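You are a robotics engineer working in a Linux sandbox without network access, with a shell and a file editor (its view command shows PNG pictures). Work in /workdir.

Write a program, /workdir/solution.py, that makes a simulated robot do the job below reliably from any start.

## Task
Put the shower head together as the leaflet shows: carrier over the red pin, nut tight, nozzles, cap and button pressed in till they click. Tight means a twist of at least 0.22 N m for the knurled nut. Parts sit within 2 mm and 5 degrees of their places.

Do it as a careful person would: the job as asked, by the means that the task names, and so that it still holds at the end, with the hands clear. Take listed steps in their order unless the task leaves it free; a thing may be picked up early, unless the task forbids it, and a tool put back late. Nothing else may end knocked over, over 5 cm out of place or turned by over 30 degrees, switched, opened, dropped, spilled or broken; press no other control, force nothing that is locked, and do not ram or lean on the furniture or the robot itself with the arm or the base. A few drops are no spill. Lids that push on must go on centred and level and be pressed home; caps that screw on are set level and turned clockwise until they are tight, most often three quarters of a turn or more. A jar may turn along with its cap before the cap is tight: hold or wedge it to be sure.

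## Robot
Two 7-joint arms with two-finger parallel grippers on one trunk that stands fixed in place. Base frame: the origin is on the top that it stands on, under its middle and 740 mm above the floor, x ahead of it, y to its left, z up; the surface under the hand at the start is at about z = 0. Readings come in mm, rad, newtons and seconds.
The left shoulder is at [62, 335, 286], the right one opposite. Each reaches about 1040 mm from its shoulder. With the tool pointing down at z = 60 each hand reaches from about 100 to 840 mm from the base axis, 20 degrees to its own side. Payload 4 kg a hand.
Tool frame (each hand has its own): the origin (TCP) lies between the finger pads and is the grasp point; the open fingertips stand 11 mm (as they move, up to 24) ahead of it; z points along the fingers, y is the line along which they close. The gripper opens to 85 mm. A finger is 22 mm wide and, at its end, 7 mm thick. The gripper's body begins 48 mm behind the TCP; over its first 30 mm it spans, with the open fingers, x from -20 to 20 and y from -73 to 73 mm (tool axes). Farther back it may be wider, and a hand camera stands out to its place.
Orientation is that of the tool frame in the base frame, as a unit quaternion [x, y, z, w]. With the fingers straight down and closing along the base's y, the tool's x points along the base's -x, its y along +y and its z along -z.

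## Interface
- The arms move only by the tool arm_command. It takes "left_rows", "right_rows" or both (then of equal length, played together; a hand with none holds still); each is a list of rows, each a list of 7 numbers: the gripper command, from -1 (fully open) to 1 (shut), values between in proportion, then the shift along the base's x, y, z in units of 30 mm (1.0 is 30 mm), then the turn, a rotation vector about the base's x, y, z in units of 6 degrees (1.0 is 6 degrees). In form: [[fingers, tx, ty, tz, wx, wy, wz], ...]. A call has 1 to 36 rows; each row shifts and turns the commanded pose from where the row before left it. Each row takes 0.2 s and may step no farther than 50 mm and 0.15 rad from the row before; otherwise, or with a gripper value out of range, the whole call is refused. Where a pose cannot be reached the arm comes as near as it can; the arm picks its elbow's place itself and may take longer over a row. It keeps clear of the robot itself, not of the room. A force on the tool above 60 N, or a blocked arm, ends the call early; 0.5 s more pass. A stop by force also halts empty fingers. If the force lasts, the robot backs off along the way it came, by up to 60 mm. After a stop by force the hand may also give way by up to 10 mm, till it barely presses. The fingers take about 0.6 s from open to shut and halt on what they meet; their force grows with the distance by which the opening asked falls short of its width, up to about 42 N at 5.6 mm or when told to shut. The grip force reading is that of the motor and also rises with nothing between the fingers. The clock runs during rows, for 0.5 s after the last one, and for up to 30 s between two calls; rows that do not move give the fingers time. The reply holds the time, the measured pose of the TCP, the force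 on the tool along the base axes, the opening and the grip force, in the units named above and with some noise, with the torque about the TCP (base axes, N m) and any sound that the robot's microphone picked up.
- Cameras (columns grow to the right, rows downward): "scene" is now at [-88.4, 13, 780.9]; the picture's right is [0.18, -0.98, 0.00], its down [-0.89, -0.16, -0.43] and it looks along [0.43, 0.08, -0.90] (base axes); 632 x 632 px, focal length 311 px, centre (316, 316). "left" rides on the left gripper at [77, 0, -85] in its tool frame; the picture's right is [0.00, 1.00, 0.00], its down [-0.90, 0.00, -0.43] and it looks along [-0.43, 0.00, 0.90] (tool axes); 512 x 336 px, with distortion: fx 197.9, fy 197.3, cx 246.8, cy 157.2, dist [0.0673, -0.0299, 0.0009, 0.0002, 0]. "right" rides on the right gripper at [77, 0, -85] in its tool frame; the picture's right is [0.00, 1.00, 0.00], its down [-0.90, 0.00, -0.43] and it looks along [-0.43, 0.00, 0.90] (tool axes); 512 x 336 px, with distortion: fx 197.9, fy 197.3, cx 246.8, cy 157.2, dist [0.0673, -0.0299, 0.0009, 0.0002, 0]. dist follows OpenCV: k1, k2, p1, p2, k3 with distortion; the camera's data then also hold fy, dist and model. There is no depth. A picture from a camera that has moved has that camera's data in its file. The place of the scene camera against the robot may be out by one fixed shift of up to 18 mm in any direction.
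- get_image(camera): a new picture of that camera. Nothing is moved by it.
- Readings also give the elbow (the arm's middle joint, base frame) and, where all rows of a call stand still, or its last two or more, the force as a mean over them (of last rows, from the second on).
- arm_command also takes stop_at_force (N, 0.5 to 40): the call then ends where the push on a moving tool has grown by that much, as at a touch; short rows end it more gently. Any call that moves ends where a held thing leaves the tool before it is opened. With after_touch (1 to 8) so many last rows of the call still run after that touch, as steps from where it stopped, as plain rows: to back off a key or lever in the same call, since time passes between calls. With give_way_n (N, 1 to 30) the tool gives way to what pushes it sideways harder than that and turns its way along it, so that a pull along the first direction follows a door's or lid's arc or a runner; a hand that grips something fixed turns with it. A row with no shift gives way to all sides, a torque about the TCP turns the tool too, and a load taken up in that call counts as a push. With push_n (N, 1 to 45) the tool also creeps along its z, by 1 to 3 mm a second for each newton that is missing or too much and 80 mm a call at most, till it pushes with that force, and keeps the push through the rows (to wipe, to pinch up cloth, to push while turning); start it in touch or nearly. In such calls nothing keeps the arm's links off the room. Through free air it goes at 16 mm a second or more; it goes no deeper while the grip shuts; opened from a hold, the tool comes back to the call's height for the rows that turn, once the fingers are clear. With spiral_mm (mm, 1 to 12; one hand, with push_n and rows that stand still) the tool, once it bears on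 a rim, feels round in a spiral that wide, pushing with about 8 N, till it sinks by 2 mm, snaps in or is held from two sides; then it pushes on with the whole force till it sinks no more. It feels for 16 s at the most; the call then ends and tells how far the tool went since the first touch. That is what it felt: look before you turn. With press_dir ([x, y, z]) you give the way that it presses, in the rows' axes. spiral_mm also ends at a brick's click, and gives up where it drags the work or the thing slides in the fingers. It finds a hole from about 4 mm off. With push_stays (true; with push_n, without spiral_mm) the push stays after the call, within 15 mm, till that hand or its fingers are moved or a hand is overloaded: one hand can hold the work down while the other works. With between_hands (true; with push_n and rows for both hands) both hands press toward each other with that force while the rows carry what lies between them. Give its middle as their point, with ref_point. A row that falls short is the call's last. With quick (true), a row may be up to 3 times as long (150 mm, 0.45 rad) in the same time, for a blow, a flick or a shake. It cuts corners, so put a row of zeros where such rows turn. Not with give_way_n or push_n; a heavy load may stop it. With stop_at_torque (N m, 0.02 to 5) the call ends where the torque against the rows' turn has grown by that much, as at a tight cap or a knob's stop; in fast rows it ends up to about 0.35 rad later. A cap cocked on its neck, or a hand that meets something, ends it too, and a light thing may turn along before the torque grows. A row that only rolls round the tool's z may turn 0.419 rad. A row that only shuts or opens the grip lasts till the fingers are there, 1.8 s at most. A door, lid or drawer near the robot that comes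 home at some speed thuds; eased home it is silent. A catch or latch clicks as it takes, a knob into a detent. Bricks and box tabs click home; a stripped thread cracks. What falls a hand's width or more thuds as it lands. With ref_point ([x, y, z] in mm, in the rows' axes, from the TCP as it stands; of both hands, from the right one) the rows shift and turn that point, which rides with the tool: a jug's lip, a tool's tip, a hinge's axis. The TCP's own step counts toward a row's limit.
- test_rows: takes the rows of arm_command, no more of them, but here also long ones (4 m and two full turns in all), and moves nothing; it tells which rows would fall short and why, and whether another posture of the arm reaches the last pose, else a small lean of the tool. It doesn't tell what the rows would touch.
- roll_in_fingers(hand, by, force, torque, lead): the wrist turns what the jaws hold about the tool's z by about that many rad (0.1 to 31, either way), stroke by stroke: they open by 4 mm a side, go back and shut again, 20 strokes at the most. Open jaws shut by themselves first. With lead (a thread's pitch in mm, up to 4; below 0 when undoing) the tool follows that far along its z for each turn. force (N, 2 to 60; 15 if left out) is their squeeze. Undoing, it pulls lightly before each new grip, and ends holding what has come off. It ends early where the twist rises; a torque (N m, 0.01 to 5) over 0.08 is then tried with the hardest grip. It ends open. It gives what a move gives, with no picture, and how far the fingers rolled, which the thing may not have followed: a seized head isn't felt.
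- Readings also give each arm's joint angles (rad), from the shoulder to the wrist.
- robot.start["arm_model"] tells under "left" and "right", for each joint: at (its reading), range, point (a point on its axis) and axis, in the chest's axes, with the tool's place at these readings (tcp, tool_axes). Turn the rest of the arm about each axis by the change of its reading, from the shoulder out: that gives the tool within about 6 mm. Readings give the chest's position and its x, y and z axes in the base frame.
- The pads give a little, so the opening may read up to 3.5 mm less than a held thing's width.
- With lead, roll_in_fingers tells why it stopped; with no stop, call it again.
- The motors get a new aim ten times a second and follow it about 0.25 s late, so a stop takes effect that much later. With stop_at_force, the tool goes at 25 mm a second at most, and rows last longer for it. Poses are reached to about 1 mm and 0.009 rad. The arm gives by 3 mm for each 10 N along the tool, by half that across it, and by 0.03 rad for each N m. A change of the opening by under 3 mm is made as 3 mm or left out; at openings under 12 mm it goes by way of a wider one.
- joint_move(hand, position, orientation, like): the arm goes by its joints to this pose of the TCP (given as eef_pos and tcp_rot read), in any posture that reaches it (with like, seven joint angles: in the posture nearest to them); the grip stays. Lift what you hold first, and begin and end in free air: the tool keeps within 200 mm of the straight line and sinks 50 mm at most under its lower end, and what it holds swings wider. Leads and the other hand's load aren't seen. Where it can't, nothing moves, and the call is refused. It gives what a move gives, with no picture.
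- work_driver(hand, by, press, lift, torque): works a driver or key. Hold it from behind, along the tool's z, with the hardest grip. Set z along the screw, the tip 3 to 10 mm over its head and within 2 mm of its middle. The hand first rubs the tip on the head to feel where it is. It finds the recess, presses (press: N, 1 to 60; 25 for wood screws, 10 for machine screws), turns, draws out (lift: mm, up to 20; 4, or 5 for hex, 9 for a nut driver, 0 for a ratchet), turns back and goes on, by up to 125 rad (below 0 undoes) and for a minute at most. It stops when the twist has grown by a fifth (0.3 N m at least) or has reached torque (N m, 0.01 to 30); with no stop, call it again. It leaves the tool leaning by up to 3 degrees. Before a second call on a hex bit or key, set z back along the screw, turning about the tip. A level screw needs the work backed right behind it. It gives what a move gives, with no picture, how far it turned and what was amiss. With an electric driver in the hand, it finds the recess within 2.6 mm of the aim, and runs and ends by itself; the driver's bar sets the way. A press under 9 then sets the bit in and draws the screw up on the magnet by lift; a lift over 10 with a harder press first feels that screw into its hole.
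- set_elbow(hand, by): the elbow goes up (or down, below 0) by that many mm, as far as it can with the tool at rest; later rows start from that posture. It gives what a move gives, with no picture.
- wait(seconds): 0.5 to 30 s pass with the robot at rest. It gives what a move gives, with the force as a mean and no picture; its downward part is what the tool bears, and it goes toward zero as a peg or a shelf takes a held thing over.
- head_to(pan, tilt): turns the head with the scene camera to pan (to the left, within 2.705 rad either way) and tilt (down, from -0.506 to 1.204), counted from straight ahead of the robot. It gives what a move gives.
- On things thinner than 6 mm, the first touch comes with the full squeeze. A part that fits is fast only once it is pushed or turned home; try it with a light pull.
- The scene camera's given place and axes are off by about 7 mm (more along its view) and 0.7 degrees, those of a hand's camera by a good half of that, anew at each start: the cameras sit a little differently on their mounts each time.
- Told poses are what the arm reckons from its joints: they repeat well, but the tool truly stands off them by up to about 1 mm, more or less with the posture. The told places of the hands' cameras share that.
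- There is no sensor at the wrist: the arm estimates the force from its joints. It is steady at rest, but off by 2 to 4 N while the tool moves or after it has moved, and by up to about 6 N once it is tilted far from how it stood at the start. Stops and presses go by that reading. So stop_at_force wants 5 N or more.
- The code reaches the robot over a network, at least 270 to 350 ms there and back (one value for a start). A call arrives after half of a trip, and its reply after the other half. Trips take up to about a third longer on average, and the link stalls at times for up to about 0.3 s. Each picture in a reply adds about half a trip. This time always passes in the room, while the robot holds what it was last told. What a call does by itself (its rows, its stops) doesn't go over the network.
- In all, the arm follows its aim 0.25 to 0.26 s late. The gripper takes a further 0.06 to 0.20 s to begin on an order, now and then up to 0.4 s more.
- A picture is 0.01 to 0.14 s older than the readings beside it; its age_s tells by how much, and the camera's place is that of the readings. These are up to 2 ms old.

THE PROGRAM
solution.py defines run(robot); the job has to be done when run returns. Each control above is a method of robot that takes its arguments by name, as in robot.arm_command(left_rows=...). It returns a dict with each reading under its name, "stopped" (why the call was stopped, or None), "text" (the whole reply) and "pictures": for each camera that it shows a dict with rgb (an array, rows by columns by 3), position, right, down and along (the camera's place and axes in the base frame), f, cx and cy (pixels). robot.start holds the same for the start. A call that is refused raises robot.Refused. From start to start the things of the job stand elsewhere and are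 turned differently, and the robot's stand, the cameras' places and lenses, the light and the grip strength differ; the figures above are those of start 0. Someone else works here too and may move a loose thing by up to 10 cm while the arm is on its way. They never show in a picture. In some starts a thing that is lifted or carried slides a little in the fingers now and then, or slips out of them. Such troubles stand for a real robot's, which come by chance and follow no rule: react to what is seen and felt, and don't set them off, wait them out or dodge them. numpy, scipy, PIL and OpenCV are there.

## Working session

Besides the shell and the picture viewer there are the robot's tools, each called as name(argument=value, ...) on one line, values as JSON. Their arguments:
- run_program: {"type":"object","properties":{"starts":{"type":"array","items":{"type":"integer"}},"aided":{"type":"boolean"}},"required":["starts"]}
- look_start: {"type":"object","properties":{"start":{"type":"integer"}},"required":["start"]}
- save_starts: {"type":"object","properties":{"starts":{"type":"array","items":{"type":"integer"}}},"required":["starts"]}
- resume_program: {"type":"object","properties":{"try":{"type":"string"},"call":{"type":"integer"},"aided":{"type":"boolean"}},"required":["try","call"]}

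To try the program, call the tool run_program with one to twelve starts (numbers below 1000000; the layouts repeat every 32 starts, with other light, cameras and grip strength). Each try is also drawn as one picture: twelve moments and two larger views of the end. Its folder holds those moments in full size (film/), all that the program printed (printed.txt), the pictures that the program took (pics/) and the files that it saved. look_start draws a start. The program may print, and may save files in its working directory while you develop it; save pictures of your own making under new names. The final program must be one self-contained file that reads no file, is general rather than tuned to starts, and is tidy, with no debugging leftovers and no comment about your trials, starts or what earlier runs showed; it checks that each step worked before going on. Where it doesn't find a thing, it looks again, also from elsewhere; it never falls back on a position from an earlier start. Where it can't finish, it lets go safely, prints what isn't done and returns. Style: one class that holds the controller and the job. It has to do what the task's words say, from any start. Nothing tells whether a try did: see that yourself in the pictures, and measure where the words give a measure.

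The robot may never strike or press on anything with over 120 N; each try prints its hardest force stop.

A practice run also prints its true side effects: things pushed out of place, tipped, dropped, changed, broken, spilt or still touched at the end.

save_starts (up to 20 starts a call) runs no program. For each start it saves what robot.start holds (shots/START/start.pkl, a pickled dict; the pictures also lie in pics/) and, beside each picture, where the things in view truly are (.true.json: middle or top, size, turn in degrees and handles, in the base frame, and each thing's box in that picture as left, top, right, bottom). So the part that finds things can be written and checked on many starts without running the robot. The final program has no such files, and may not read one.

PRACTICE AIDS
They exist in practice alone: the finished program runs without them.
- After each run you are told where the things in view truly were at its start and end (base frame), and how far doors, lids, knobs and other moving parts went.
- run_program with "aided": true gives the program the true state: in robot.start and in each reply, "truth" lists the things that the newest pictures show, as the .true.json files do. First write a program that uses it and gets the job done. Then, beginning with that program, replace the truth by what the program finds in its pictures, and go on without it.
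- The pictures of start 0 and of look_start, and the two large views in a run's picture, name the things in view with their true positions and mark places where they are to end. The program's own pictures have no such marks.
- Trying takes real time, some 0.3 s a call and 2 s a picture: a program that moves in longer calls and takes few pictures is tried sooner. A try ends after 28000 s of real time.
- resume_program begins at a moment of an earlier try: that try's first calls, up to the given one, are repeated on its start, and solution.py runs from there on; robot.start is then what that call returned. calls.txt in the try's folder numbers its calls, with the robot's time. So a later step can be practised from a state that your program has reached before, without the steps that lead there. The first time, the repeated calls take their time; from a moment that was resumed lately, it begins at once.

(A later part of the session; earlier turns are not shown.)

```bash
cd /workdir && cat dev/build.sh dev/wrap.py dev/lib.py dev/v_run.py dev/summ.py
```

```text
#!/bin/bash
# build.sh [final | extra.py]
cd /workdir
cat src/a_model.py src/b_vision.py src/c_job.py > solution.py
if [ "$1" != final ]; then
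  printf '\n\nEXTRA_TRACE = ()\ndef MAIN(job): job.run()\n' >> solution.py
  [ -n "$1" ] && cat $1 >> solution.py
  cat dev/wrap.py >> solution.py
fi
python3 -c "import ast;ast.parse(open('solution.py').read())"; python3 -m pyflakes solution.py 2>/dev/null | head


# ==== development wrapper (not part of the final program)
import pickle as _pk, time as _tm, traceback as _tb
np.set_printoptions(suppress=True, precision=1, linewidth=200)
_LOG = []; _VIEWS = []; _J = [None]; _N = [0]
def _log(*a):
    _LOG.append(' '.join(str(x) for x in a))
_print = print
def print(*a):
    _log('PRINT', *a); _print(f'[{_J[0].state["t"]:.0f}s c{_N[0]}]', *a)
def _p6(T): return np.r_[T[:3, 3], yaw_of(T), np.degrees(np.arccos(np.clip(abs(T[2, 2]), 0, 1)))]
class _Robot:
    def __init__(s, r): s._r = r; s.start = r.start; s.Refused = r.Refused
    def __getattr__(s, name):
        def f(**kw):
            j = _J[0]; h = j.hand; _N[0] += 1
            try: out = getattr(s._r, name)(**kw)
            except s.Refused as e:
                _log(f'  c{_N[0]} {name} REFUSED', str(e)[:200]); raise
            if name == 'get_image':
                cam = kw['camera']; p = out['pictures'][cam]
                _VIEWS.append(dict(n=_N[0], cam=cam, pic={k: v for k, v in p.items() if k != 'rgb'}, png=cv2.imencode('.png', np.asarray(p['rgb']))[1], tool=j.tool(), w=j.reading('gripper_width'), mount=j.mount[cam].copy(), held=j.held, hold=None if j.hold is None else j.hold.copy(), body=j.body.get(h), by=_tb.extract_stack()[-3 if 0 else -1].name, stack=[x.name for x in _tb.extract_stack()[-8:]], truth=out.get('truth')))
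                _log(f'  c{_N[0]} look {cam} #{len(_VIEWS) - 1}')
                _TN = {'water filter':'filter','flow limiter':'limiter','sealing ring':'ring','nozzle carrier':'carrier','knurled nut':'nut','trim cap':'cap','mode button':'button'}
                tr = out.get('truth') or []
                if j.held and cam != 'scene':
                    c = transform(j.tool() @ j.hold, (0, 0, PARTS[j.held].height / 2))
                    m = [t for t in tr if _TN.get(t['name'], t['name']) == j.held and norm(t['centre'] - c) < 30]
                    if m:
                        m = min(m, key=lambda t: norm(t['centre'] - c)); _log('    true', *((m['centre'] - c) @ j.tool()[:3, :3]).round(1), m['tilt'])
                odd = [f"{t['name']}{t['centre']}/{t['tilt']}" for t in tr if t.get('tilt', 0) > 20]
                if odd: _log('    odd', *odd)
                return out
            if name == 'test_rows':
                _log(f'  c{_N[0]} test_rows', {k: v for k, v in out.items() if k != 'pictures'}); return out
            extra = [x[:160] for x in out['text'].split('\n') if not x.startswith(('left_', 'right_', 't:', 'chest', 'head pan', 'left joints', 'right joints', 'stopped in', 'stops so'))]
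            opt = {k: v for k, v in kw.items() if not k.endswith('_rows') and k not in ('hand', 'position', 'orientation', 'like')}
            T = pose(out[h + '_eef_pos']); T[:3, :3] = Rotation.from_quat(out[h + '_tcp_rot']).as_matrix()
            _log(f'  c{_N[0]} {out["t"]:.0f}s {h[0]} {name[:5]}', opt or '', _p6(T), 'F', np.array(out[h + '_contact_force']).round().astype(int), 'w', out[h + '_gripper_width'], ('q %s' % np.array(out[h + '_joint angles'])) if name != 'arm_command' else '', ('STOP ' + out['stopped'][:80]) if out['stopped'] else '', extra or '')
            return out
        return f
def _trace(name):
    orig = getattr(ShowerHeadJob, name)
    def f(self, *a, **k):
        _log(name, *[getattr(x, 'name', '') for x in a[:1]])
        return orig(self, *a, **k)
    setattr(ShowerHeadJob, name, f)
for _n in ('do_step', 'pick', 'insert', 'put_down', 'press', 'park', 'check_hold', 'check_seat', 'recover', 'calibrate', 'look_down_on', 'screw_on', *EXTRA_TRACE):
    if hasattr(ShowerHeadJob, _n): _trace(_n)
_fit = fit_edges
def fit_edges(scene, outline, hubs, spread, reaches):
    n, q = _fit(scene, outline, hubs, spread, reaches); _log('    fit', np.array2string(n, precision=2), f'q{q:.2f}'); return n, q
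_ts = ShowerHeadJob.take_stock
def _take(self, *a, **k):
    r = _ts(self, *a, **k); _log('    seen', ' '.join(f'{t.name[:4]}({t.pose[0, 3]:.0f},{t.pose[1, 3]:.0f})' for t in r), 'known', len(self.things)); return r
ShowerHeadJob.take_stock = _take
_mv = ShowerHeadJob.move
def _move(self, target, *a, **k):
    r = _mv(self, target, *a, **k); _LOG[-1] += ' err ' + str(self.tool()[:3, 3] - target[:3, 3]); return r
ShowerHeadJob.move = _move
_ho = ShowerHeadJob.height_over
def _hov(self, *a):
    r = _ho(self, *a); _log(f'    height_over {r:.2f}'); return r
ShowerHeadJob.height_over = _hov
def run(robot):
    j = ShowerHeadJob(_Robot(robot)); _J[0] = j; t0 = _tm.process_time()
    try:
        MAIN(j)
    finally:
        _print(f'sim {j.state["t"]:.0f}s calls {_N[0]} pics {len(_VIEWS)} cpu {_tm.process_time() - t0:.0f}s')
        open('log.txt', 'w').write('\n'.join(_LOG) + '\n'); _pk.dump(_VIEWS, open('views.pkl', 'wb'))
import sys,json,pickle,time,glob,os
exec(open('/workdir/src/a_model.py').read()); exec(open('/workdir/src/b_vision.py').read())
np.set_printoptions(suppress=True,precision=2,linewidth=170)
TN={'water filter':'filter','flow limiter':'limiter','sealing ring':'ring','nozzle carrier':'carrier','spray face':'spray face','rain nozzle':'rain nozzle','jet nozzle':'jet nozzle','knurled nut':'nut','trim cap':'cap','mode button':'button'}
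PAL=np.array([(110,160,110),(70,110,70),(0,255,0),(0,80,255),(255,140,0),(255,0,0),(140,80,20),(230,200,90),(255,255,255),(200,170,160),(120,120,120),(0,0,0),(255,0,255)],np.uint8)
def save(f,rgb): cv2.imwrite(f,np.ascontiguousarray(rgb[...,::-1]))
def grid(ims,n):
    h=max(i.shape[0] for i in ims); w=max(i.shape[1] for i in ims)
    ims=[np.pad(i,((0,h-i.shape[0]),(0,w-i.shape[1]),(0,0))) for i in ims]
    while len(ims)%n: ims.append(np.zeros_like(ims[0]))
    return np.vstack([np.hstack(ims[i:i+n]) for i in range(0,len(ims),n)])
def up(im,k): return cv2.resize(np.ascontiguousarray(im),None,fx=k,fy=k,interpolation=cv2.INTER_CUBIC)
def toolof(rd,h):
    T=pose(rd[h+'_eef_pos']); T[:3,:3]=Rotation.from_quat(rd[h+'_tcp_rot']).as_matrix(); return T
def draw(view,pts,k=2,col=(255,0,255),im=None):
    if im is None: im=up((view.rgb*255).round().astype(np.uint8),k).copy()
    for u,v in (project(view,np.asarray(pts,float))+.5)*k-.5:
        if abs(u)<9999 and abs(v)<9999: cv2.circle(im,(int(round(u*16)),int(round(v*16))),12,col,-1,cv2.LINE_AA,4)
    return im
def views(run):
    f=glob.glob(f'/workdir/runs/{run:03d}_*/views.pkl')[0]; return pickle.load(open(f,'rb'))
def mk(d):
    p=dict(d['pic']); p['rgb']=cv2.imdecode(d['png'],1); v=make_view(p,d['mount'])
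    if d['cam']!='scene': hide_fingers(v,d['tool'],d['w'])
    return v
def crop(v,im,P,half,k):
    u,w=(project(v,np.asarray(P,float))*k).astype(int); h=half*k
    im=np.pad(im,((h,h),(h,h),(0,0))); return im[max(w,0):max(w,0)+2*h,max(u,0):max(u,0)+2*h]
def tag(im,t):
    im=np.ascontiguousarray(im); cv2.putText(im,str(t),(2,12),0,0.45,(255,255,0),1,cv2.LINE_AA); return im
exec(open('/workdir/dev/lib.py').read())
# usage: v_run.py rundir name idx...
V=pickle.load(open(f'/workdir/runs/{sys.argv[1]}/views.pkl','rb')); name=sys.argv[2]; ims=[]
half=int(os.environ.get('H',45)); k=int(os.environ.get('K',2))
for i in map(int,sys.argv[3:]):
    d=V[i]; v=mk(d); im=up((v.rgb*255).round().astype(np.uint8),k)
    T=[t for t in (d['truth'] or []) if TN.get(t['name'])==name]
    P=transform(d['tool'],(0,0,20))
    if T:
        t=min(T,key=lambda t:norm(t['centre']-P)); P=t['centre']; print(i,d['stack'][-4:-2],t['centre'],t['size'],'tilt',t['tilt'],'in tool',transform(inv(d['tool']),P))
    ims.append(tag(crop(v,im,P,half,k) if half else im,i))
save('v/a.png',grid(ims,int(os.environ.get('N',6))))
import sys,re,glob,numpy as np
for d in sys.argv[1:]:
  for f in sorted(glob.glob(f'/workdir/runs/{d}*/log.txt')):
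    print('==',f.split('/')[-2]); out=''; ctx=''
    for l in open(f):
        w=l.split()
        if l.startswith('do_step'):
            out+=' |'+w[1][:4]
        if not l.startswith(' '): 
            ctx=w[0]
            if ctx in('put_down','press','recover','look_down_on'): out+=' '+ctx.upper()
            if ctx=='PRINT': out+=' <'+l[6:-1]+'>'
        elif w[0]=='fit':
            n=[float(x) for x in re.findall(r'-?\d+\.\d*',l)]
            if ctx=='check_hold': out+=(' h%.1f'%max(n[:-1],key=abs)+('' if n[-1]>.6 else '?')) if abs(max(n[:-1],key=abs))>1.5 else ''
            elif n[-1]<.45: out+=f' {ctx[:5]}q{n[-1]}'
        elif w[0]=='true':
            n=[float(x) for x in w[1:]]
            if max(map(abs,n[:3]))>1.9 or n[3]>2: out+=' TRUE'+str(n).replace(' ','')
        elif w[0]=='odd':
            if l.strip() not in out: out+=' '+l.strip()
        elif w[0]=='height_over': out+=' z%.1f'%float(w[1]) if not out.endswith(' z%.1f'%float(w[1])) else ''
        else:
            if 'spiral_mm' in l: out+=' SPIRAL'
            if 'heard' in l: out+=' '+re.search(r"heard: ([^']*)",l).group(1)
            if 'REFUSED' in l: out+=' REFUSED'
            if 'out of reach' in l: out+=' SHORT'
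            if 'left the tool' in l: out+=' LEFT'
            if 'roll_' in l: out+=' roll'+re.search(r'rolled: ([-\d.]*)',l).group(1)[:4]+('T' if 'twist' in l else '')
    print(out)
```

```bash
cd /workdir && ls runs | tail -15; for f in runs/016_*/log.txt runs/017_*/log.txt; do grep -n -B9 -A3 'left the tool' $f | cut -c1-230 | grep -v -E 'fit |check_hold|look ' | sed "s|^|$(basename $(dirname $f)) |" ; done
```

```text
011_start0
012_start0
013_start0
014_start0
015_start0
016_start1
016_start12
016_start2
016_start3
017_start4
017_start5
017_start6
017_start7
017_start8
017_start9
016_start12 600-  c373 701s l arm_c  [947.9 124.7  53.9 -15.   37.9] F [-1  0  0] w 29.6    err [0.4 0.2 0.3]
016_start12 601-  c374 703s l arm_c  [886.1 141.4 134.8 -14.9  38. ] F [-1  1 -1] w 29.6    err [ 0.1  0.5 -0.2]
016_start12 605-put_down
016_start12 607:  c377 707s l joint  [866.3 128.4 135.4 -15.6  38. ] F [-1 -2 -1] w 0.0 q [ 0.2  1.  -0.   1.  -0.1  0.5  0.1] STOP stopped (left hand): the held thing left the tool; the commanded pose is now the ['heard: thud', 'stopped (lef
016_start12 608-  c378 710s l joint  [585.8  83.7 135.  -24.7  38. ] F [-1  1 -2] w 0.0 q [ 0.4  0.6 -0.   2.  -0.  -0.1  0. ]  
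016_start12 609-  c379 712s l arm_c  [643.2  56.7  52.5 -24.7  37.9] F [-2  0  0] w 0.0    err [-0.6 -0.  -0.9]
016_start12 610-  c380 713s l arm_c  [643.6  56.6  36.2 -24.7  37.9] F [-1  0  1] w 0.0    err [-0.2 -0.1 -0.2]
017_start5 482-  c276 479s r arm_c  [973.6 -50.3  68.   15.3  54. ] F [-1  3 -1] w 35.3    err [-0.2 -0.2 -0.6]
017_start5 483-  c277 481s r arm_c  [885.6 -73.6 135.   15.3  54.1] F [ 1  2 -1] w 35.3    err [0.  0.1 0. ]
017_start5 486-    true -0.5 0.4 -0.3 0
017_start5 488-put_down
017_start5 490:  c280 487s r joint  [568.7  86.7 117.8  36.5  53.9] F [-1  5  0] w 0.0 q [ 0.6  0.8 -0.2  2.  -0.2 -0.6  0.2] STOP stopped (right hand): the held thing left the tool; the commanded pose is now th ['stopped (right hand): the h
017_start5 491-PRINT spray face: it slipped out of the fingers
017_start5 492-recover
017_start5 493-  c281 488s r arm_c  [573.8  81.5 134.1  36.2  53.8] F [ 1  2 -1] w 0.0    err [ 5.1 -5.2 -0.9]
017_start5 --
017_start5 630-  c344 654s l joint  [527.6 177.8 135.7 -60.    0.3] F [ 1 -2  2] w 48.2 q [ 0.3  0.6 -0.   1.6  0.   0.9  0.7]  
017_start5 632-    odd spray face[575.0, 140.0, 46.0]/29
017_start5 633-    seen spra(570,138) known 4
017_start5 636-  c346 656s l arm_c  [568.1 137.6 135.2 -59.7   0.1] F [1 0 1] w 48.2    err [ 0.3 -0.1  0.2]
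017_start5 637-  c347 657s l arm_c  [570.1 138.1  76.3 -59.7   0.4] F [-4  2 19] w 49.7    err [2.3 0.4 9.9]
017_start5 638:  c348 659s l arm_c  [568.1 138.4  88.4 -60.    0.1] F [ 1 -1  0] w 46.1  STOP stopped in row 3 (left hand): the held thing left the tool; the commanded pose i  err [ 0.3  0.7 -3. ]
017_start5 639-  c349 661s l arm_c  [567.2 138.4 133.8 -60.1   0.2] F [-2  0  1] w 49.3    err [-0.9 -0.1 -1.2]
017_start5 640-  c350 663s l joint  [552.6 195.9 134.6 -74.7   0.3] F [-1  0  1] w 49.3 q [ 0.3  0.6 -0.   1.5  0.   1.   1. ]  
017_start5 642-    odd spray face[572.0, 140.0, 46.0]/29
017_start5 643-    seen spra(568,135) known 4
017_start5 646-  c352 665s l arm_c  [565.4 129.8 134.7 -75.    0.1] F [-1  0  1] w 49.3    err [ 0.1 -0.5 -0.3]
017_start5 647-  c353 667s l arm_c  [571.1 130.6  79.7 -74.8   1.2] F [-2  2 21] w 46.4    err [ 5.8  0.3 13.3]
017_start5 648:  c354 668s l arm_c  [565.2 130.2  90.5 -75.    0.3] F [0 0 0] w 48.2  STOP stopped in row 3 (left hand): the held thing left the tool; the commanded pose i  err [-0.1 -0.1 -0.9]
017_start5 649-  c355 670s l arm_c  [564.5 130.6 135.  -74.9   0.3] F [ 0 -1  0] w 48.2    err [-0.7  0.2  0. ]
017_start5 650-  c356 680s l joint  [581.   72.1 134.2 105.    0. ] F [-1 -1  2] w 48.2 q [ 0.5  0.8  0.   1.2 -0.   1.1 -2.3]  
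017_start5 --
017_start5 713-  c380 766s l joint  [525.2 175.3 135.5 -60.1   0.1] F [-1 -1  0] w 48.2 q [ 0.3  0.6 -0.   1.6  0.   0.9  0.7]  
017_start5 715-    odd spray face[567.0, 137.0, 46.0]/29
017_start5 716-    seen spra(564,134) known 4
017_start5 719-  c382 768s l arm_c  [564.5 132.5 135.1 -60.    0.3] F [ 1 -1  0] w 48.2    err [-0.3 -0.1  0.1]
017_start5 720-  c383 770s l arm_c  [567.4 132.3  77.6 -60.    0.3] F [-3  1 20] w 44.6    err [ 2.6 -0.3 11.2]
017_start5 721:  c384 771s l arm_c  [564.8 132.8  91.4 -60.    0.2] F [-2  0  0] w 49.0  STOP stopped in row 3 (left hand): the held thing left the tool; the commanded pose i  err [0.  0.2 0. ]
017_start5 722-  c385 773s l arm_c  [564.4 132.3 134.2 -60.    0.2] F [-2  0  2] w 49.0    err [-0.2 -0.6 -0.8]
017_start5 723-  c386 775s l joint  [549.9 190.9 134.9 -74.7   0.2] F [-1  0  1] w 49.0 q [ 0.3  0.6 -0.   1.5  0.   1.   1. ]  
017_start5 725-    odd spray face[566.0, 137.0, 46.0]/29
017_start5 726-    seen spra(560,132) known 4
017_start5 729-  c388 777s l arm_c  [557.5 126.2 134.8 -74.7   0.2] F [ 0 -1 -1] w 49.0    err [ 0.  -0.2 -0.2]
017_start5 730-  c389 779s l arm_c  [564.1 126.1  80.  -74.6   1.6] F [ 0  2 22] w 47.2    err [ 6.6 -0.3 13.6]
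017_start5 731:  c390 780s l arm_c  [557.2 126.7  90.6 -74.8   0.1] F [-2  0  0] w 49.0  STOP stopped in row 3 (left hand): the held thing left the tool; the commanded pose i  err [-0.3  0.3 -0.8]
017_start5 732-  c391 782s l arm_c  [556.5 127.2 135.3 -74.8   0.1] F [-1  1  2] w 49.0    err [-0.8  0.4  0.3]
017_start5 733-  c392 793s l joint  [587.5  74.2 134.5 119.8   0.1] F [ 0 -1  0] w 49.0 q [ 0.5  0.8  0.   1.2 -0.   1.1 -2.5]  
017_start5 --
017_start5 796-  c416 880s l joint  [520.6 169.5 135.2 -60.    0.1] F [-2 -1  1] w 49.0 q [ 0.3  0.6 -0.   1.6  0.   0.9  0.7]  
017_start5 798-    odd spray face[561.0, 133.0, 46.0]/29
017_start5 799-    seen spra(557,129) known 4
017_start5 802-  c418 882s l arm_c  [555.4 129.5 135.3 -60.    0.2] F [ 0 -2  1] w 49.0    err [-0.1  0.7  0.3]
017_start5 803-  c419 884s l arm_c  [559.  127.5  76.9 -60.    0.6] F [-2  0 17] w 46.8    err [ 3.5 -1.3 10.5]
017_start5 804:  c420 885s l arm_c  [555.9 129.4  90.9 -59.8   0.1] F [ 0 -1  1] w 48.2  STOP stopped in row 3 (left hand): the held thing left the tool; the commanded pose i  err [ 0.4  0.6 -0.5]
017_start5 805-  c421 887s l arm_c  [555.4 129.2 135.1 -60.    0.1] F [-1 -1  0] w 48.2    err [-0.6 -0.2  0.1]
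017_start5 806-  c422 889s l joint  [539.9 187.  135.1 -74.9   0.1] F [-2 -1  2] w 48.2 q [ 0.3  0.6 -0.   1.6  0.   0.9  1. ]  
017_start7 544-    true -0.0 0.1 -0.1 0
017_start7 546-  c313 526s l arm_c  [  73.7 -119.5   51.4 -179.9    0.2] F [ 0 -1  0] w 35.6    err [-0.3  0.3  0. ]
017_start7 547-  c314 527s l arm_c  [  73.6 -119.6  135.2 -179.9    0.3] F [ 0 -1  0] w 35.6    err [-0.4  0.2  0.2]
017_start7 550-    true -0.5 -0.5 0.0 0
017_start7 552-insert nut
017_start7 553:  c316 531s l joint  [ 158.6  -98.5  134.5 -138.4    0.1] F [-1 -1  0] w 0.0 q [ 1.4  0.5  0.   1.8 -0.   0.8  1.1] STOP stopped (left hand): the held thing left the tool; the commanded pose is now the ['heard: thud', 'stopped
017_start7 554-PRINT nut: it slipped out of the fingers
017_start7 555-recover
017_start7 556-pick nut
017_start7 --
017_start7 741-  c414 885s r arm_c  [ 386.1 -389.5   54.8  -15.1    0. ] F [ 0  0 -2] w 20.8    err [-0.1  0.6  0.3]
017_start7 742-  c415 886s r arm_c  [ 386.  -390.3  135.7  -14.9    0. ] F [-1  1 -1] w 20.8    err [-0.2 -0.2  0.7]
017_start7 745-    true 1.0 0.4 -0.3 2
017_start7 746-    odd knurled nut[326.0, -20.0, 74.0]/178 trim cap[303.0, 21.0, 72.0]/44
017_start7 748-insert button
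017_start7 749:  c417 889s r joint  [ 465.4 -193.2  138.    18.4    0.1] F [ 0  3 -1] w 0.0 q [ 0.3  0.5 -0.   1.8  0.   0.8 -0. ] STOP stopped (right hand): the held thing left the tool; the commanded pose is now th ['heard: thud', 'stopped
017_start7 750-PRINT button: it slipped out of the fingers
017_start7 751-recover
017_start7 752-pick button
```

run_program(starts=[10,11,13,14,15,37,39,44], aided=true)

```text
start 10: the program ran to its end; ended at 635 s after 336 calls; force stops 0; side effects: none; picture: runs/018_start10/film.png
truly, at the start (base frame, mm): water filter middle [433.0, 154.0, 10.0], turned -101.0 degrees; flow limiter middle [262.0, -175.0, 7.0], turned 18.0 degrees; sealing ring middle [398.0, 277.0, 15.0], turned -128.0 degrees; nozzle carrier middle [208.0, 292.0, 11.0], turned -167.0 degrees; spray face middle [325.0, 499.0, 14.0], turned -143.0 degrees; rain nozzle middle [161.0, -53.0, 9.0], turned 47.0 degrees; jet nozzle middle [137.0, 101.0, 9.0], turned 161.0 degrees; rain nozzle middle [128.0, 55.0, 9.0], turned 89.0 degrees; jet nozzle middle [264.0, -55.0, 9.0], turned 112.0 degrees; rain nozzle middle [467.0, 6.0, 9.0], turned 11.0 degrees; jet nozzle middle [405.0, -118.0, 9.0], turned 176.0 degrees; knurled nut middle [228.0, -124.0, 6.0], turned 32.0 degrees; trim cap middle [399.0, -7.0, 7.0], turned -143.0 degrees; mode button middle [301.0, -192.0, 8.0], turned -136.0 degrees; ring rest middle [398.0, 277.0, 6.0], turned -128.0 degrees; leaflet middle [624.0, 70.0, 133.0], turned -94.0 degrees
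truly, at the end (base frame, mm): spray face middle [264.0, 100.0, 54.0], turned 150.0 degrees; rain nozzle middle [265.0, 61.0, 58.0], turned -13.0 degrees; jet nozzle middle [230.0, 81.0, 58.0], turned 176.0 degrees; rain nozzle middle [300.0, 121.0, 58.0], turned 59.0 degrees; jet nozzle middle [265.0, 141.0, 58.0], turned 112.0 degrees; rain nozzle middle [230.0, 121.0, 58.0], turned -109.0 degrees; jet nozzle middle [300.0, 81.0, 58.0], turned 116.0 degrees; knurled nut middle [265.0, 100.0, 74.0], turned 21.0 degrees; trim cap middle [265.0, 100.0, 82.0], turned -144.0 degrees; mode button middle [383.0, 100.0, 40.0], turned -121.0 degrees
[628s c333] The shower head is put together.
sim 635s calls 336 pics 83 cpu 18s

start 11: the program ran to its end; ended at 638 s after 334 calls; force stops 0; side effects: none; picture: runs/018_start11/film.png
truly, at the start (base frame, mm): water filter middle [274.0, -74.0, 10.0], turned -102.0 degrees; flow limiter middle [139.0, -171.0, 7.0], turned 48.0 degrees; sealing ring middle [450.0, 266.0, 15.0], turned -102.0 degrees; nozzle carrier middle [159.0, 142.0, 11.0], turned -156.0 degrees; spray face middle [469.0, 469.0, 14.0], turned 38.0 degrees; rain nozzle middle [308.0, -327.0, 9.0], turned -89.0 degrees; jet nozzle middle [300.0, -22.0, 9.0], turned -28.0 degrees; rain nozzle middle [376.0, -251.0, 9.0], turned -40.0 degrees; jet nozzle middle [229.0, -23.0, 9.0], turned -140.0 degrees; rain nozzle middle [528.0, 3.0, 9.0], turned -73.0 degrees; jet nozzle middle [460.0, 58.0, 9.0], turned -138.0 degrees; knurled nut middle [407.0, -41.0, 6.0], turned 94.0 degrees; trim cap middle [248.0, -150.0, 7.0], turned 103.0 degrees; mode button middle [414.0, 53.0, 8.0], turned -101.0 degrees; leaflet middle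 [663.0, 48.0, 133.0], turned -91.0 degrees; ring rest middle [450.0, 266.0, 6.0], turned -102.0 degrees
truly, at the end (base frame, mm): spray face middle [315.0, 100.0, 54.0], turned 30.0 degrees; rain nozzle middle [315.0, 59.0, 58.0], turned -13.0 degrees; jet nozzle middle [315.0, 139.0, 58.0], turned 33.0 degrees; rain nozzle middle [281.0, 119.0, 58.0], turned -100.0 degrees; jet nozzle middle [350.0, 79.0, 58.0], turned 160.0 degrees; rain nozzle middle [350.0, 119.0, 58.0], turned -103.0 degrees; jet nozzle middle [281.0, 79.0, 58.0], turned -107.0 degrees; knurled nut middle [315.0, 100.0, 74.0], turned 38.0 degrees; trim cap middle [315.0, 100.0, 81.0], turned 133.0 degrees; mode button middle [414.0, 53.0, 8.0], turned -101.0 degrees
[593s c314] button: the button cannot be reached
[606s c321] button: the button cannot be reached
[615s c325] button: the button cannot be reached
[624s c329] button: the button cannot be reached
[633s c333] button: the button cannot be reached
[633s c333] Stopped: the button could not be fitted. Not done: button
sim 637s calls 334 pics 86 cpu 22s

start 13: the program ran to its end; ended at 667 s after 363 calls; force stops 0; side effects: none; picture: runs/018_start13/film.png
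truly, at the start (base frame, mm): water filter middle [464.0, -36.0, 10.0], turned -161.0 degrees; flow limiter middle [467.0, -103.0, 7.0], turned -176.0 degrees; sealing ring middle [462.0, 221.0, 15.0], turned -92.0 degrees; nozzle carrier middle [160.0, 150.0, 11.0], turned 137.0 degrees; spray face middle [256.0, 381.0, 14.0], turned -99.0 degrees; rain nozzle middle [263.0, -277.0, 9.0], turned 46.0 degrees; jet nozzle middle [259.0, -116.0, 9.0], turned -75.0 degrees; rain nozzle middle [398.0, -147.0, 9.0], turned 156.0 degrees; jet nozzle middle [373.0, -78.0, 9.0], turned -122.0 degrees; rain nozzle middle [507.0, 105.0, 9.0], turned -47.0 degrees; jet nozzle middle [537.0, -88.0, 9.0], turned 66.0 degrees; knurled nut middle [290.0, -335.0, 6.0], turned -177.0 degrees; trim cap middle [291.0, -169.0, 7.0], turned -107.0 degrees; mode button middle [355.0, -216.0, 8.0], turned 147.0 degrees; leaflet middle [670.0, -30.0, 133.0], turned -88.0 degrees; ring rest middle [462.0, 221.0, 6.0], turned -92.0 degrees
truly, at the end (base frame, mm): spray face middle [316.0, 49.0, 54.0], turned -90.0 degrees; rain nozzle middle [315.0, 9.0, 58.0], turned 122.0 degrees; jet nozzle middle [316.0, 89.0, 58.0], turned -75.0 degrees; rain nozzle middle [281.0, 69.0, 58.0], turned 96.0 degrees; jet nozzle middle [281.0, 29.0, 58.0], turned 178.0 degrees; rain nozzle middle [350.0, 69.0, 58.0], turned -18.0 degrees; jet nozzle middle [350.0, 29.0, 58.0], turned 96.0 degrees; knurled nut middle [315.0, 50.0, 74.0], turned -160.0 degrees; trim cap middle [315.0, 50.0, 81.0], turned -93.0 degrees; mode button middle [433.0, 50.0, 40.0], turned 162.0 degrees
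[661s c360] The shower head is put together.
sim 667s calls 363 pics 87 cpu 19s

start 14: the program ran to its end; ended at 685 s after 363 calls; force stops 0; side effects: none; picture: runs/018_start14/film.png
truly, at the start (base frame, mm): water filter middle [155.0, -60.0, 10.0], turned -16.0 degrees; flow limiter middle [395.0, 50.0, 7.0], turned 41.0 degrees; sealing ring middle [445.0, 358.0, 15.0], turned -104.0 degrees; nozzle carrier middle [227.0, 294.0, 11.0], turned -37.0 degrees; spray face middle [247.0, 531.0, 14.0], turned -129.0 degrees; rain nozzle middle [178.0, 118.0, 9.0], turned -49.0 degrees; jet nozzle middle [326.0, -274.0, 9.0], turned -143.0 degrees; rain nozzle middle [223.0, 15.0, 9.0], turned -118.0 degrees; jet nozzle middle [438.0, 44.0, 9.0], turned -79.0 degrees; rain nozzle middle [114.0, 70.0, 9.0], turned -68.0 degrees; jet nozzle middle [162.0, 64.0, 9.0], turned -31.0 degrees; knurled nut middle [438.0, -242.0, 6.0], turned -179.0 degrees; trim cap middle [306.0, -77.0, 7.0], turned 51.0 degrees; mode button middle [323.0, -9.0, 8.0], turned -5.0 degrees; leaflet middle [641.0, 251.0, 133.0], turned -90.0 degrees; ring rest middle [445.0, 358.0, 6.0], turned -104.0 degrees
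truly, at the end (base frame, mm): spray face middle [315.0, 150.0, 54.0], turned 151.0 degrees; rain nozzle middle [281.0, 170.0, 58.0], turned -108.0 degrees; jet nozzle middle [350.0, 131.0, 58.0], turned 159.0 degrees; rain nozzle middle [316.0, 111.0, 58.0], turned -177.0 degrees; jet nozzle middle [315.0, 191.0, 58.0], turned -78.0 degrees; rain nozzle middle [350.0, 171.0, 58.0], turned -85.0 degrees; knurled nut middle [315.0, 150.0, 74.0], turned 169.0 degrees; trim cap middle [315.0, 150.0, 81.0], turned 80.0 degrees; mode button middle [433.0, 150.0, 40.0], turned -4.0 degrees
[679s c360] The shower head is put together.
sim 685s calls 363 pics 88 cpu 20s

start 15: the program ran to its end; ended at 632 s after 331 calls; force stops 0; side effects: none; picture: runs/018_start15/film.png
truly, at the start (base frame, mm): water filter middle [489.0, 172.0, 10.0], turned 165.0 degrees; flow limiter middle [392.0, 159.0, 7.0], turned -108.0 degrees; sealing ring middle [824.0, 7.0, 15.0], turned 177.0 degrees; nozzle carrier middle [757.0, 206.0, 11.0], turned -48.0 degrees; spray face middle [1022.0, 114.0, 14.0], turned 61.0 degrees; rain nozzle middle [586.0, 152.0, 9.0], turned -154.0 degrees; jet nozzle middle [202.0, -13.0, 9.0], turned 164.0 degrees; rain nozzle middle [314.0, 136.0, 9.0], turned -173.0 degrees; jet nozzle middle [276.0, -20.0, 9.0], turned -156.0 degrees; rain nozzle middle [667.0, -182.0, 9.0], turned 177.0 degrees; jet nozzle middle [297.0, 183.0, 9.0], turned 21.0 degrees; knurled nut middle [395.0, -55.0, 6.0], turned 4.0 degrees; trim cap middle [468.0, -5.0, 7.0], turned -2.0 degrees; mode button middle [446.0, 103.0, 8.0], turned -133.0 degrees; leaflet middle [551.0, -340.0, 133.0], turned 174.0 degrees
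truly, at the end (base frame, mm): water filter middle [599.0, 1.0, 26.0], turned 90.0 degrees; flow limiter middle [599.0, 1.0, 38.0], turned -107.0 degrees; sealing ring middle [599.0, 41.0, 47.0], turned -146.0 degrees; nozzle carrier middle [511.0, -89.0, 16.0], turned 101.0 degrees; spray face middle [1022.0, 114.0, 14.0], turned 61.0 degrees; rain nozzle middle [481.0, -115.0, 14.0], turned -141.0 degrees; jet nozzle middle [202.0, -13.0, 9.0], turned 164.0 degrees; rain nozzle middle [620.0, 71.0, 35.0], turned 95.0 degrees; jet nozzle middle [276.0, -20.0, 9.0], turned -156.0 degrees; rain nozzle middle [621.0, 12.0, 35.0], turned 169.0 degrees; jet nozzle middle [297.0, 183.0, 9.0], turned 21.0 degrees; knurled nut middle [395.0, -55.0, 6.0], turned 4.0 degrees; trim cap middle [468.0, -5.0, 7.0], turned -2.0 degrees; mode button middle [446.0, 103.0, 8.0], turned -133.0 degrees
[300s c148] rain nozzle: the rain nozzle did not go into its place
[455s c242] rain nozzle: no rain nozzle was found
[496s c264] rain nozzle: no rain nozzle was found
[540s c286] rain nozzle: no rain nozzle was found
[583s c308] rain nozzle: no rain nozzle was found
[628s c330] rain nozzle: no rain nozzle was found
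[628s c330] Stopped: the rain nozzle could not be fitted. Not done: rain nozzle, jet nozzle, jet nozzle, jet nozzle, spray face, nut, cap, button
sim 632s calls 331 pics 108 cpu 30s

start 37: the program ran to its end; ended at 747 s after 390 calls; force stops 0; side effects: none; picture: runs/018_start37/film.png
truly, at the start (base frame, mm): water filter middle [433.0, 70.0, 10.0], turned 160.0 degrees; flow limiter middle [546.0, -76.0, 7.0], turned -93.0 degrees; sealing ring middle [763.0, -105.0, 15.0], turned 180.0 degrees; nozzle carrier middle [773.0, 70.0, 11.0], turned -147.0 degrees; spray face middle [986.0, -47.0, 14.0], turned 117.0 degrees; rain nozzle middle [218.0, 78.0, 9.0], turned 111.0 degrees; jet nozzle middle [420.0, 178.0, 9.0], turned 69.0 degrees; rain nozzle middle [334.0, 132.0, 9.0], turned 100.0 degrees; jet nozzle middle [645.0, 184.0, 9.0], turned 90.0 degrees; rain nozzle middle [304.0, -54.0, 9.0], turned -119.0 degrees; jet nozzle middle [451.0, 10.0, 9.0], turned -134.0 degrees; knurled nut middle [455.0, -111.0, 6.0], turned 152.0 degrees; trim cap middle [301.0, -178.0, 7.0], turned -49.0 degrees; mode button middle [350.0, -73.0, 8.0], turned -40.0 degrees; leaflet middle [615.0, -306.0, 133.0], turned -176.0 degrees
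truly, at the end (base frame, mm): sealing ring middle [600.0, 36.0, 43.0], turned 149.0 degrees; nozzle carrier middle [600.0, 35.0, 57.0], turned 180.0 degrees; spray face middle [600.0, 35.0, 54.0], turned -179.0 degrees; rain nozzle middle [560.0, 35.0, 58.0], turned 51.0 degrees; jet nozzle middle [580.0, 69.0, 58.0], turned -171.0 degrees; rain nozzle middle [620.0, 0.0, 58.0], turned 174.0 degrees; jet nozzle middle [640.0, 35.0, 58.0], turned 90.0 degrees; rain nozzle middle [620.0, 70.0, 59.0], turned -75.0 degrees; jet nozzle middle [580.0, 0.0, 58.0], turned 166.0 degrees; knurled nut middle [600.0, 35.0, 74.0], turned 96.0 degrees; trim cap middle [600.0, 35.0, 81.0], turned -49.0 degrees; mode button middle [600.0, -83.0, 40.0], turned -39.0 degrees
[266s c139] rain nozzle: the fingers did not get the rain nozzle
[740s c387] The shower head is put together.
sim 746s calls 390 pics 93 cpu 21s

start 39: the program ran to its end; ended at 811 s after 419 calls; force stops 0; side effects: none; picture: runs/018_start39/film.png
truly, at the start (base frame, mm): water filter middle [529.0, -88.0, 10.0], turned 100.0 degrees; flow limiter middle [446.0, 74.0, 7.0], turned 151.0 degrees; sealing ring middle [462.0, 171.0, 15.0], turned -90.0 degrees; nozzle carrier middle [140.0, 143.0, 11.0], turned 35.0 degrees; spray face middle [380.0, 346.0, 14.0], turned 23.0 degrees; rain nozzle middle [327.0, -312.0, 9.0], turned 177.0 degrees; jet nozzle middle [212.0, 26.0, 9.0], turned -123.0 degrees; rain nozzle middle [328.0, -153.0, 9.0], turned 166.0 degrees; jet nozzle middle [435.0, -62.0, 9.0], turned 5.0 degrees; rain nozzle middle [268.0, -146.0, 9.0], turned 94.0 degrees; jet nozzle middle [238.0, -395.0, 9.0], turned -167.0 degrees; knurled nut middle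 [89.0, -221.0, 6.0], turned -82.0 degrees; trim cap middle [472.0, -138.0, 7.0], turned 15.0 degrees; mode button middle [387.0, -391.0, 8.0], turned 43.0 degrees; ring rest middle [462.0, 171.0, 6.0], turned -90.0 degrees; leaflet middle [693.0, -58.0, 133.0], turned -90.0 degrees
truly, at the end (base frame, mm): nozzle carrier middle [314.0, 0.0, 57.0], turned -91.0 degrees; spray face middle [314.0, -1.0, 54.0], turned -90.0 degrees; rain nozzle middle [314.0, -40.0, 58.0], turned 117.0 degrees; jet nozzle middle [315.0, 40.0, 58.0], turned -123.0 degrees; rain nozzle middle [280.0, 20.0, 58.0], turned 106.0 degrees; jet nozzle middle [280.0, -20.0, 58.0], turned 36.0 degrees; rain nozzle middle [349.0, 19.0, 58.0], turned -162.0 degrees; jet nozzle middle [349.0, -21.0, 58.0], turned -61.0 degrees; knurled nut middle [315.0, 0.0, 74.0], turned -97.0 degrees; trim cap middle [315.0, 0.0, 81.0], turned 14.0 degrees; mode button middle [433.0, 0.0, 40.0], turned 102.0 degrees
[216s c100] carrier: the fingers did not get the carrier
[458s c262] jet nozzle: it slipped out of the fingers
[514s c298] spray face: it slipped out of the fingers
[805s c416] The shower head is put together.
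sim 811s calls 419 pics 101 cpu 24s

start 44: the program ran to its end; ended at 776 s after 429 calls; force stops 0; side effects: none; picture: runs/018_start44/film.png
truly, at the start (base frame, mm): water filter middle [598.0, 105.0, 10.0], turned 145.0 degrees; flow limiter middle [591.0, 160.0, 7.0], turned 147.0 degrees; sealing ring middle [334.0, 78.0, 15.0], turned -4.0 degrees; nozzle carrier middle [445.0, -216.0, 11.0], turned 114.0 degrees; spray face middle [193.0, -142.0, 14.0], turned 159.0 degrees; rain nozzle middle [664.0, -51.0, 9.0], turned 91.0 degrees; jet nozzle middle [443.0, 79.0, 9.0], turned -65.0 degrees; rain nozzle middle [640.0, 61.0, 9.0], turned -73.0 degrees; jet nozzle middle [819.0, 84.0, 9.0], turned -130.0 degrees; rain nozzle middle [711.0, 40.0, 9.0], turned 24.0 degrees; jet nozzle middle [797.0, 39.0, 9.0], turned 51.0 degrees; knurled nut middle [630.0, -139.0, 6.0], turned -121.0 degrees; trim cap middle [896.0, 85.0, 7.0], turned -6.0 degrees; mode button middle [676.0, 135.0, 8.0], turned 83.0 degrees; leaflet middle [529.0, 305.0, 133.0], turned -4.0 degrees; ring rest middle [334.0, 78.0, 6.0], turned -4.0 degrees
truly, at the end (base frame, mm): nozzle carrier middle [501.0, -36.0, 57.0], turned 0.0 degrees; spray face middle [500.0, -35.0, 54.0], turned 120.0 degrees; rain nozzle middle [541.0, -36.0, 58.0], turned 151.0 degrees; jet nozzle middle [461.0, -35.0, 58.0], turned 25.0 degrees; rain nozzle middle [481.0, -1.0, 58.0], turned -14.0 degrees; jet nozzle middle [521.0, -1.0, 58.0], turned -139.0 degrees; rain nozzle middle [480.0, -70.0, 58.0], turned 29.0 degrees; jet nozzle middle [520.0, -70.0, 58.0], turned 101.0 degrees; knurled nut middle [500.0, -35.0, 74.0], turned -116.0 degrees; trim cap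 middle [500.0, -35.0, 81.0], turned -30.0 degrees; mode button middle [500.0, 83.0, 40.0], turned 97.0 degrees
[109s c39] filter: the fingers did not get the filter
[770s c426] The shower head is put together.
sim 776s calls 429 pics 101 cpu 24s
```

```bash
cd /workdir && python3 dev/summ.py 018_start15 018_start39 | cut -c1-1200; grep -n -A42 'do_step ring' runs/018_start15/log.txt | cut -c1-200; grep -h -B3 'left the tool' runs/018_start39/log.txt | cut -c1-200
```

```text
== 018_start15
 |filt z-0.1 |limi z-0.3 |ring TRUE[-6.5,1.2,-2.7,0.0] h8.4? TRUE[-7.5,-4.3,5.0,2.0] h9.0? TRUE[-5.1,-4.0,-1.4,9.0] h5.5? |carr PUT_DOWN h1.6 z5.2 SPIRAL z3.7 |rain z6.6 SPIRAL snap z5.9 <rain nozzle: the rain nozzle did not go into its place> RECOVER PUT_DOWN z-0.6 PRESS |rain z-0.3 PRESS |rain LOOK_DOWN_ON LOOK_DOWN_ON LOOK_DOWN_ON LOOK_DOWN_ON LOOK_DOWN_ON LOOK_DOWN_ON LOOK_DOWN_ON LOOK_DOWN_ON LOOK_DOWN_ON LOOK_DOWN_ON <rain nozzle: no rain nozzle was found> RECOVER LOOK_DOWN_ON LOOK_DOWN_ON LOOK_DOWN_ON LOOK_DOWN_ON LOOK_DOWN_ON LOOK_DOWN_ON LOOK_DOWN_ON LOOK_DOWN_ON LOOK_DOWN_ON LOOK_DOWN_ON <rain nozzle: no rain nozzle was found> RECOVER LOOK_DOWN_ON LOOK_DOWN_ON LOOK_DOWN_ON LOOK_DOWN_ON LOOK_DOWN_ON LOOK_DOWN_ON LOOK_DOWN_ON LOOK_DOWN_ON LOOK_DOWN_ON LOOK_DOWN_ON <rain nozzle: no rain nozzle was found> RECOVER LOOK_DOWN_ON LOOK_DOWN_ON LOOK_DOWN_ON LOOK_DOWN_ON LOOK_DOWN_ON LOOK_DOWN_ON LOOK_DOWN_ON LOOK_DOWN_ON LOOK_DOWN_ON LOOK_DOWN_ON <rain nozzle: no rain nozzle was found> RECOVER LOOK_DOWN_ON LOOK_DOWN_ON LOOK_DOWN_ON LOOK_DOWN_ON LOOK_DOWN_ON LOOK_DOWN_ON LOOK_DOWN_ON LOOK_DOWN_ON LOOK_DOWN_ON LOOK_DOWN_ON <rain nozzle: no rain nozzle was found> RECOVER <Stopped: the
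== 018_start39
 |filt h-1.7 z-0.4 |limi z0.0 |ring TRUE[-2.2,-0.4,0.1,0.0] |carr <carrier: the fingers did not get the carrier> RECOVER z0.0 |rain snap z0.0 |rain h-1.6 z1.1 snap |rain z1.0 snap |jet TRUE[2.1,0.1,-0.5,0.0] h2.0 z1.1 snap |jet z1.3 snap |jet PUT_DOWN TRUE[2.6,-0.2,-0.5,1.0] h2.1 thud LEFT <jet nozzle: it slipped out of the fingers> RECOVER h1.5? z1.2 snap |spra LEFT <spray face: it slipped out of the fingers> RECOVER z-0.0 |nut PUT_DOWN roll16.4 roll2.49T |cap z1.3 PRESS snap |butt z1.1 PRESS snap <The shower head is put together.>
119:do_step ring
120-pick ring
121-  c73 164s l arm_c  [599.    2.8 134.8 -90.1   0.1] F [-1 -2  0] w 19.9   
122-  c74 166s l joint  [752.9 -21.5 134.2 -45.2  21.9] F [0 0 2] w 19.9 q [ 0.4  1.   0.   0.8 -0.2  1.   0.5]  
123-  c75 look left #23
124-    seen ring(824,9) rain(666,-181) known 12
125-    fit [ 0.29 -0.27  0.    0.    0.    0.  ] q0.98
126-  c76 168s l arm_c  [757.6 -12.1 134.9 -44.7  22. ] F [1 0 2] w 19.9    err [ 0.1 -0.5 -0.1]
127-  c77 170s l arm_c  [777.  -32.   61.  -44.8  21.9] F [ 2  1 -1] w 19.9    err [-0.6 -0.2 -0.5]
128-  c78 172s l arm_c {'stop_at_force': 14} [777.5 -31.8  39.5 -44.8  21.9] F [-1  2  1] w 19.9    err [-0.1 -0.   0. ]
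129-  c79 173s l arm_c  [777.5 -31.8  39.5 -44.8  22. ] F [0 1 1] w 5.3   
130-check_hold
131-  c80 look left #24
132-    true -6.5 1.2 -2.7 0
133-    fit [-2.37  5.21 -7.79 -0.49  8.36  0.  ] q0.39
134-  c81 175s l arm_c  [777.4 -31.6  64.7 -44.8  21.9] F [1 0 0] w 5.3    err [-0.2  0.2  0.2]
135-  c82 177s l arm_c  [758.  -11.5 134.7 -44.8  21.9] F [ 2  2 -2] w 5.3    err [ 0.5  0.1 -0.3]
136-check_hold
137-  c83 look left #25
138-    true -7.5 -4.3 5.0 2
139-    fit [-2.48 -0.9   8.97  5.11  0.47  0.  ] q0.40
140-insert ring
141-  c84 181s l joint  [580.3 -12.6 135.  -15.4  14. ] F [0 2 0] w 5.3 q [ 0.6  0.7  0.   1.4 -0.   0.8 -0.3]  
142-  c85 182s l arm_c  [588.6 -17.9  86.  -15.4  14. ] F [1 0 0] w 5.3    err [ 0.  -0.1  0.2]
143-check_hold
144-  c86 look left #26
145-    true -5.1 -4.0 -1.4 9
146-    fit [ 0.26  2.81 -0.89  0.77  5.51  0.  ] q0.30
147-  c87 184s l arm_c  [591.3 -14.6  79.  -15.8   9.3] F [2 0 0] w 5.3    err [0.  0.8 0. ]
148-  c88 186s l arm_c  [591.1 -15.5  74.5 -15.7   9.4] F [0 1 4] w 5.3    err [-0.2 -0.1  1.8]
149-  c89 187s l arm_c  [590.6 -14.7  72.9 -15.7   9.3] F [1 1 1] w 12.0   
150-  c90 188s l arm_c  [591.3 -15.7  97.9 -15.7   9.4] F [1 0 0] w 12.0    err [ 0.  -0.3  0.2]
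151-  c91 190s l arm_c  [586.8  -9.9 135.1 -15.7   9.3] F [1 0 1] w 12.0    err [-0.5  0.8  0.1]
152-check_seat ring
153-  c92 look left #27
154-    fit [-0.2   0.2   0.    0.    0.    0.82] q0.45
155-do_step carrier
156-pick carrier
157-  c93 192s l arm_c  [586.9 -10.2 134.8 -15.7   9.3] F [1 0 1] w 31.9   
158-  c94 194s l joint  [743.3 206.6 134.6 -15.2   7.8] F [-1 -1  0] w 31.9 q [ 0.2  1.  -0.   0.9 -0.   1.2  0.1]  
159-  c95 look left #28
160-    seen carr(756,206) known 11
161-    fit [0.02 1.45 0.   0.   0.   0.  ] q0.92
    true 0.4 0.3 0.5 1
    fit [0.26 0.   0.   0.   0.   0.  ] q0.50
insert jet nozzle
  c262 458s r joint  [ 391.5 -209.8  136.2   20.9    0.3] F [ 0 -1  1] w 0.0 q [ 0.3  0.4  0.   2.1 -0.   0.7  0. ] STOP stopped (right hand): the held thing left the tool; the commanded pose is now t
--
  c297 look left #74
    true -0.8 -0.2 0.2 0
    fit [ 0.27  0.3   0.41 -0.18 -0.1  -0.01] q0.96
  c298 514s l arm_c  [381.3 345.5  69.7  -0.    0.2] F [ 0 -1 -1] w 0.0  STOP stopped in row 3 (left hand): the held thing left the tool; the commanded pose i 
```

View /workdir/runs/018_start15/film.png

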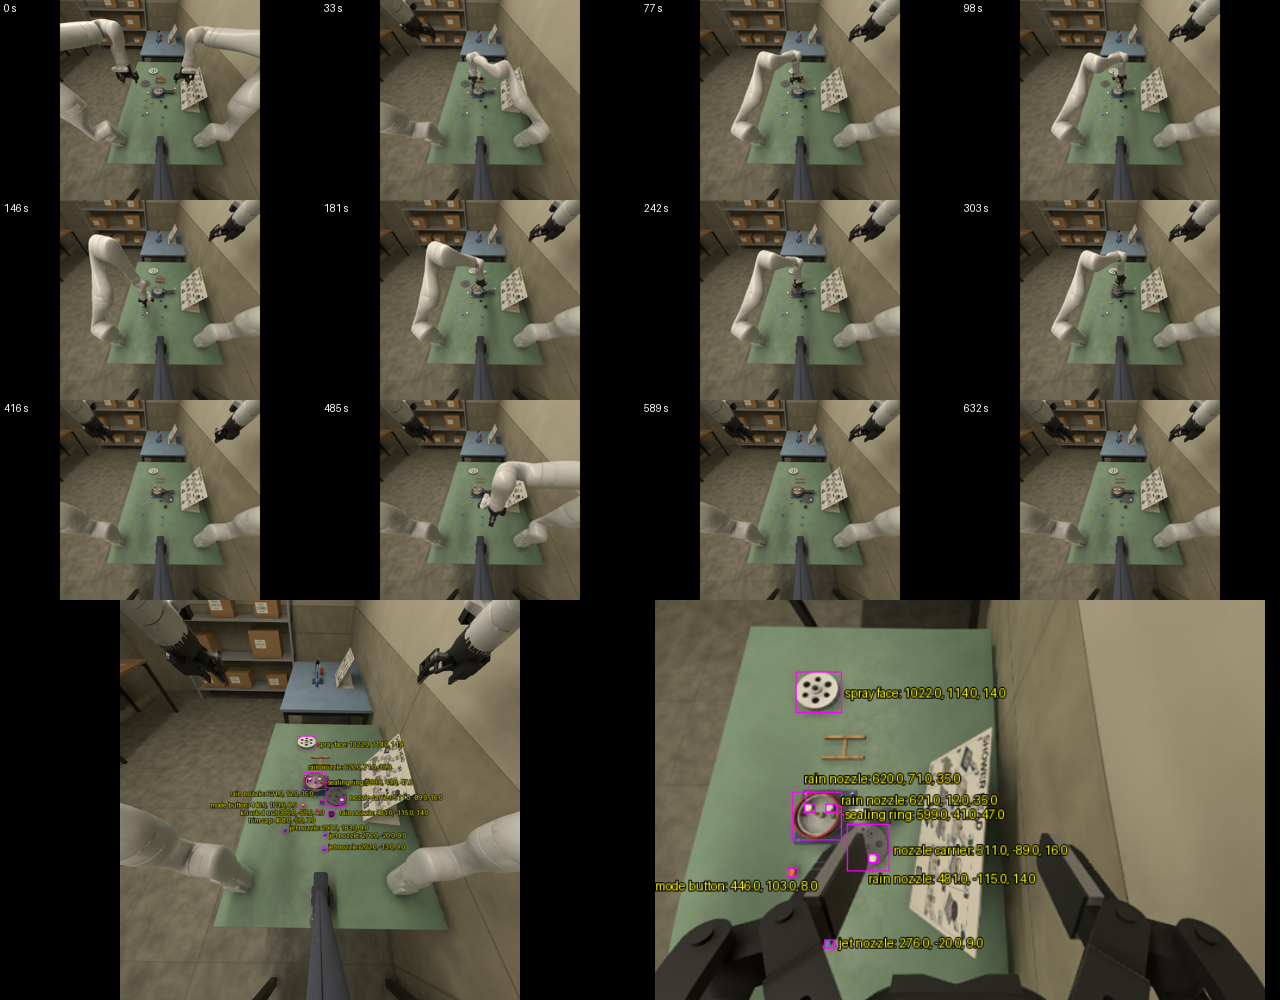

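```bash
cd /workdir && H=0 K=1 N=3 python3 dev/v_run.py 018_start15 ring 23 24 25 26 27 28
```

```text
23 ['f', 'pick'] [824.0, 7.0, 15.0] [129.0, 129.0, 6.0] tilt 0 in tool [-16.73 -70.79 121.59]
24 ['f', 'check_hold'] [818.0, 13.0, 15.0] [129.0, 129.0, 6.0] tilt 0 in tool [-11.75 -60.35  21.62]
25 ['f', 'check_hold'] [797.0, 35.0, 108.0] [129.0, 129.0, 6.0] tilt 2 in tool [-14.62 -60.52  22.79]
26 ['f', 'check_hold'] [596.0, 41.0, 58.0] [129.0, 129.0, 6.0] tilt 9 in tool [-14.7  -60.63  20.39]
27 ['f', 'check_seat'] [599.0, 44.0, 48.0] [129.0, 129.0, 6.0] tilt 4 in tool [-14.27 -62.95  80.46]
28 ['f', 'pick'] [599.0, 44.0, 48.0] [129.0, 129.0, 6.0] tilt 4 in tool [-107.54  194.27   73.87]
```

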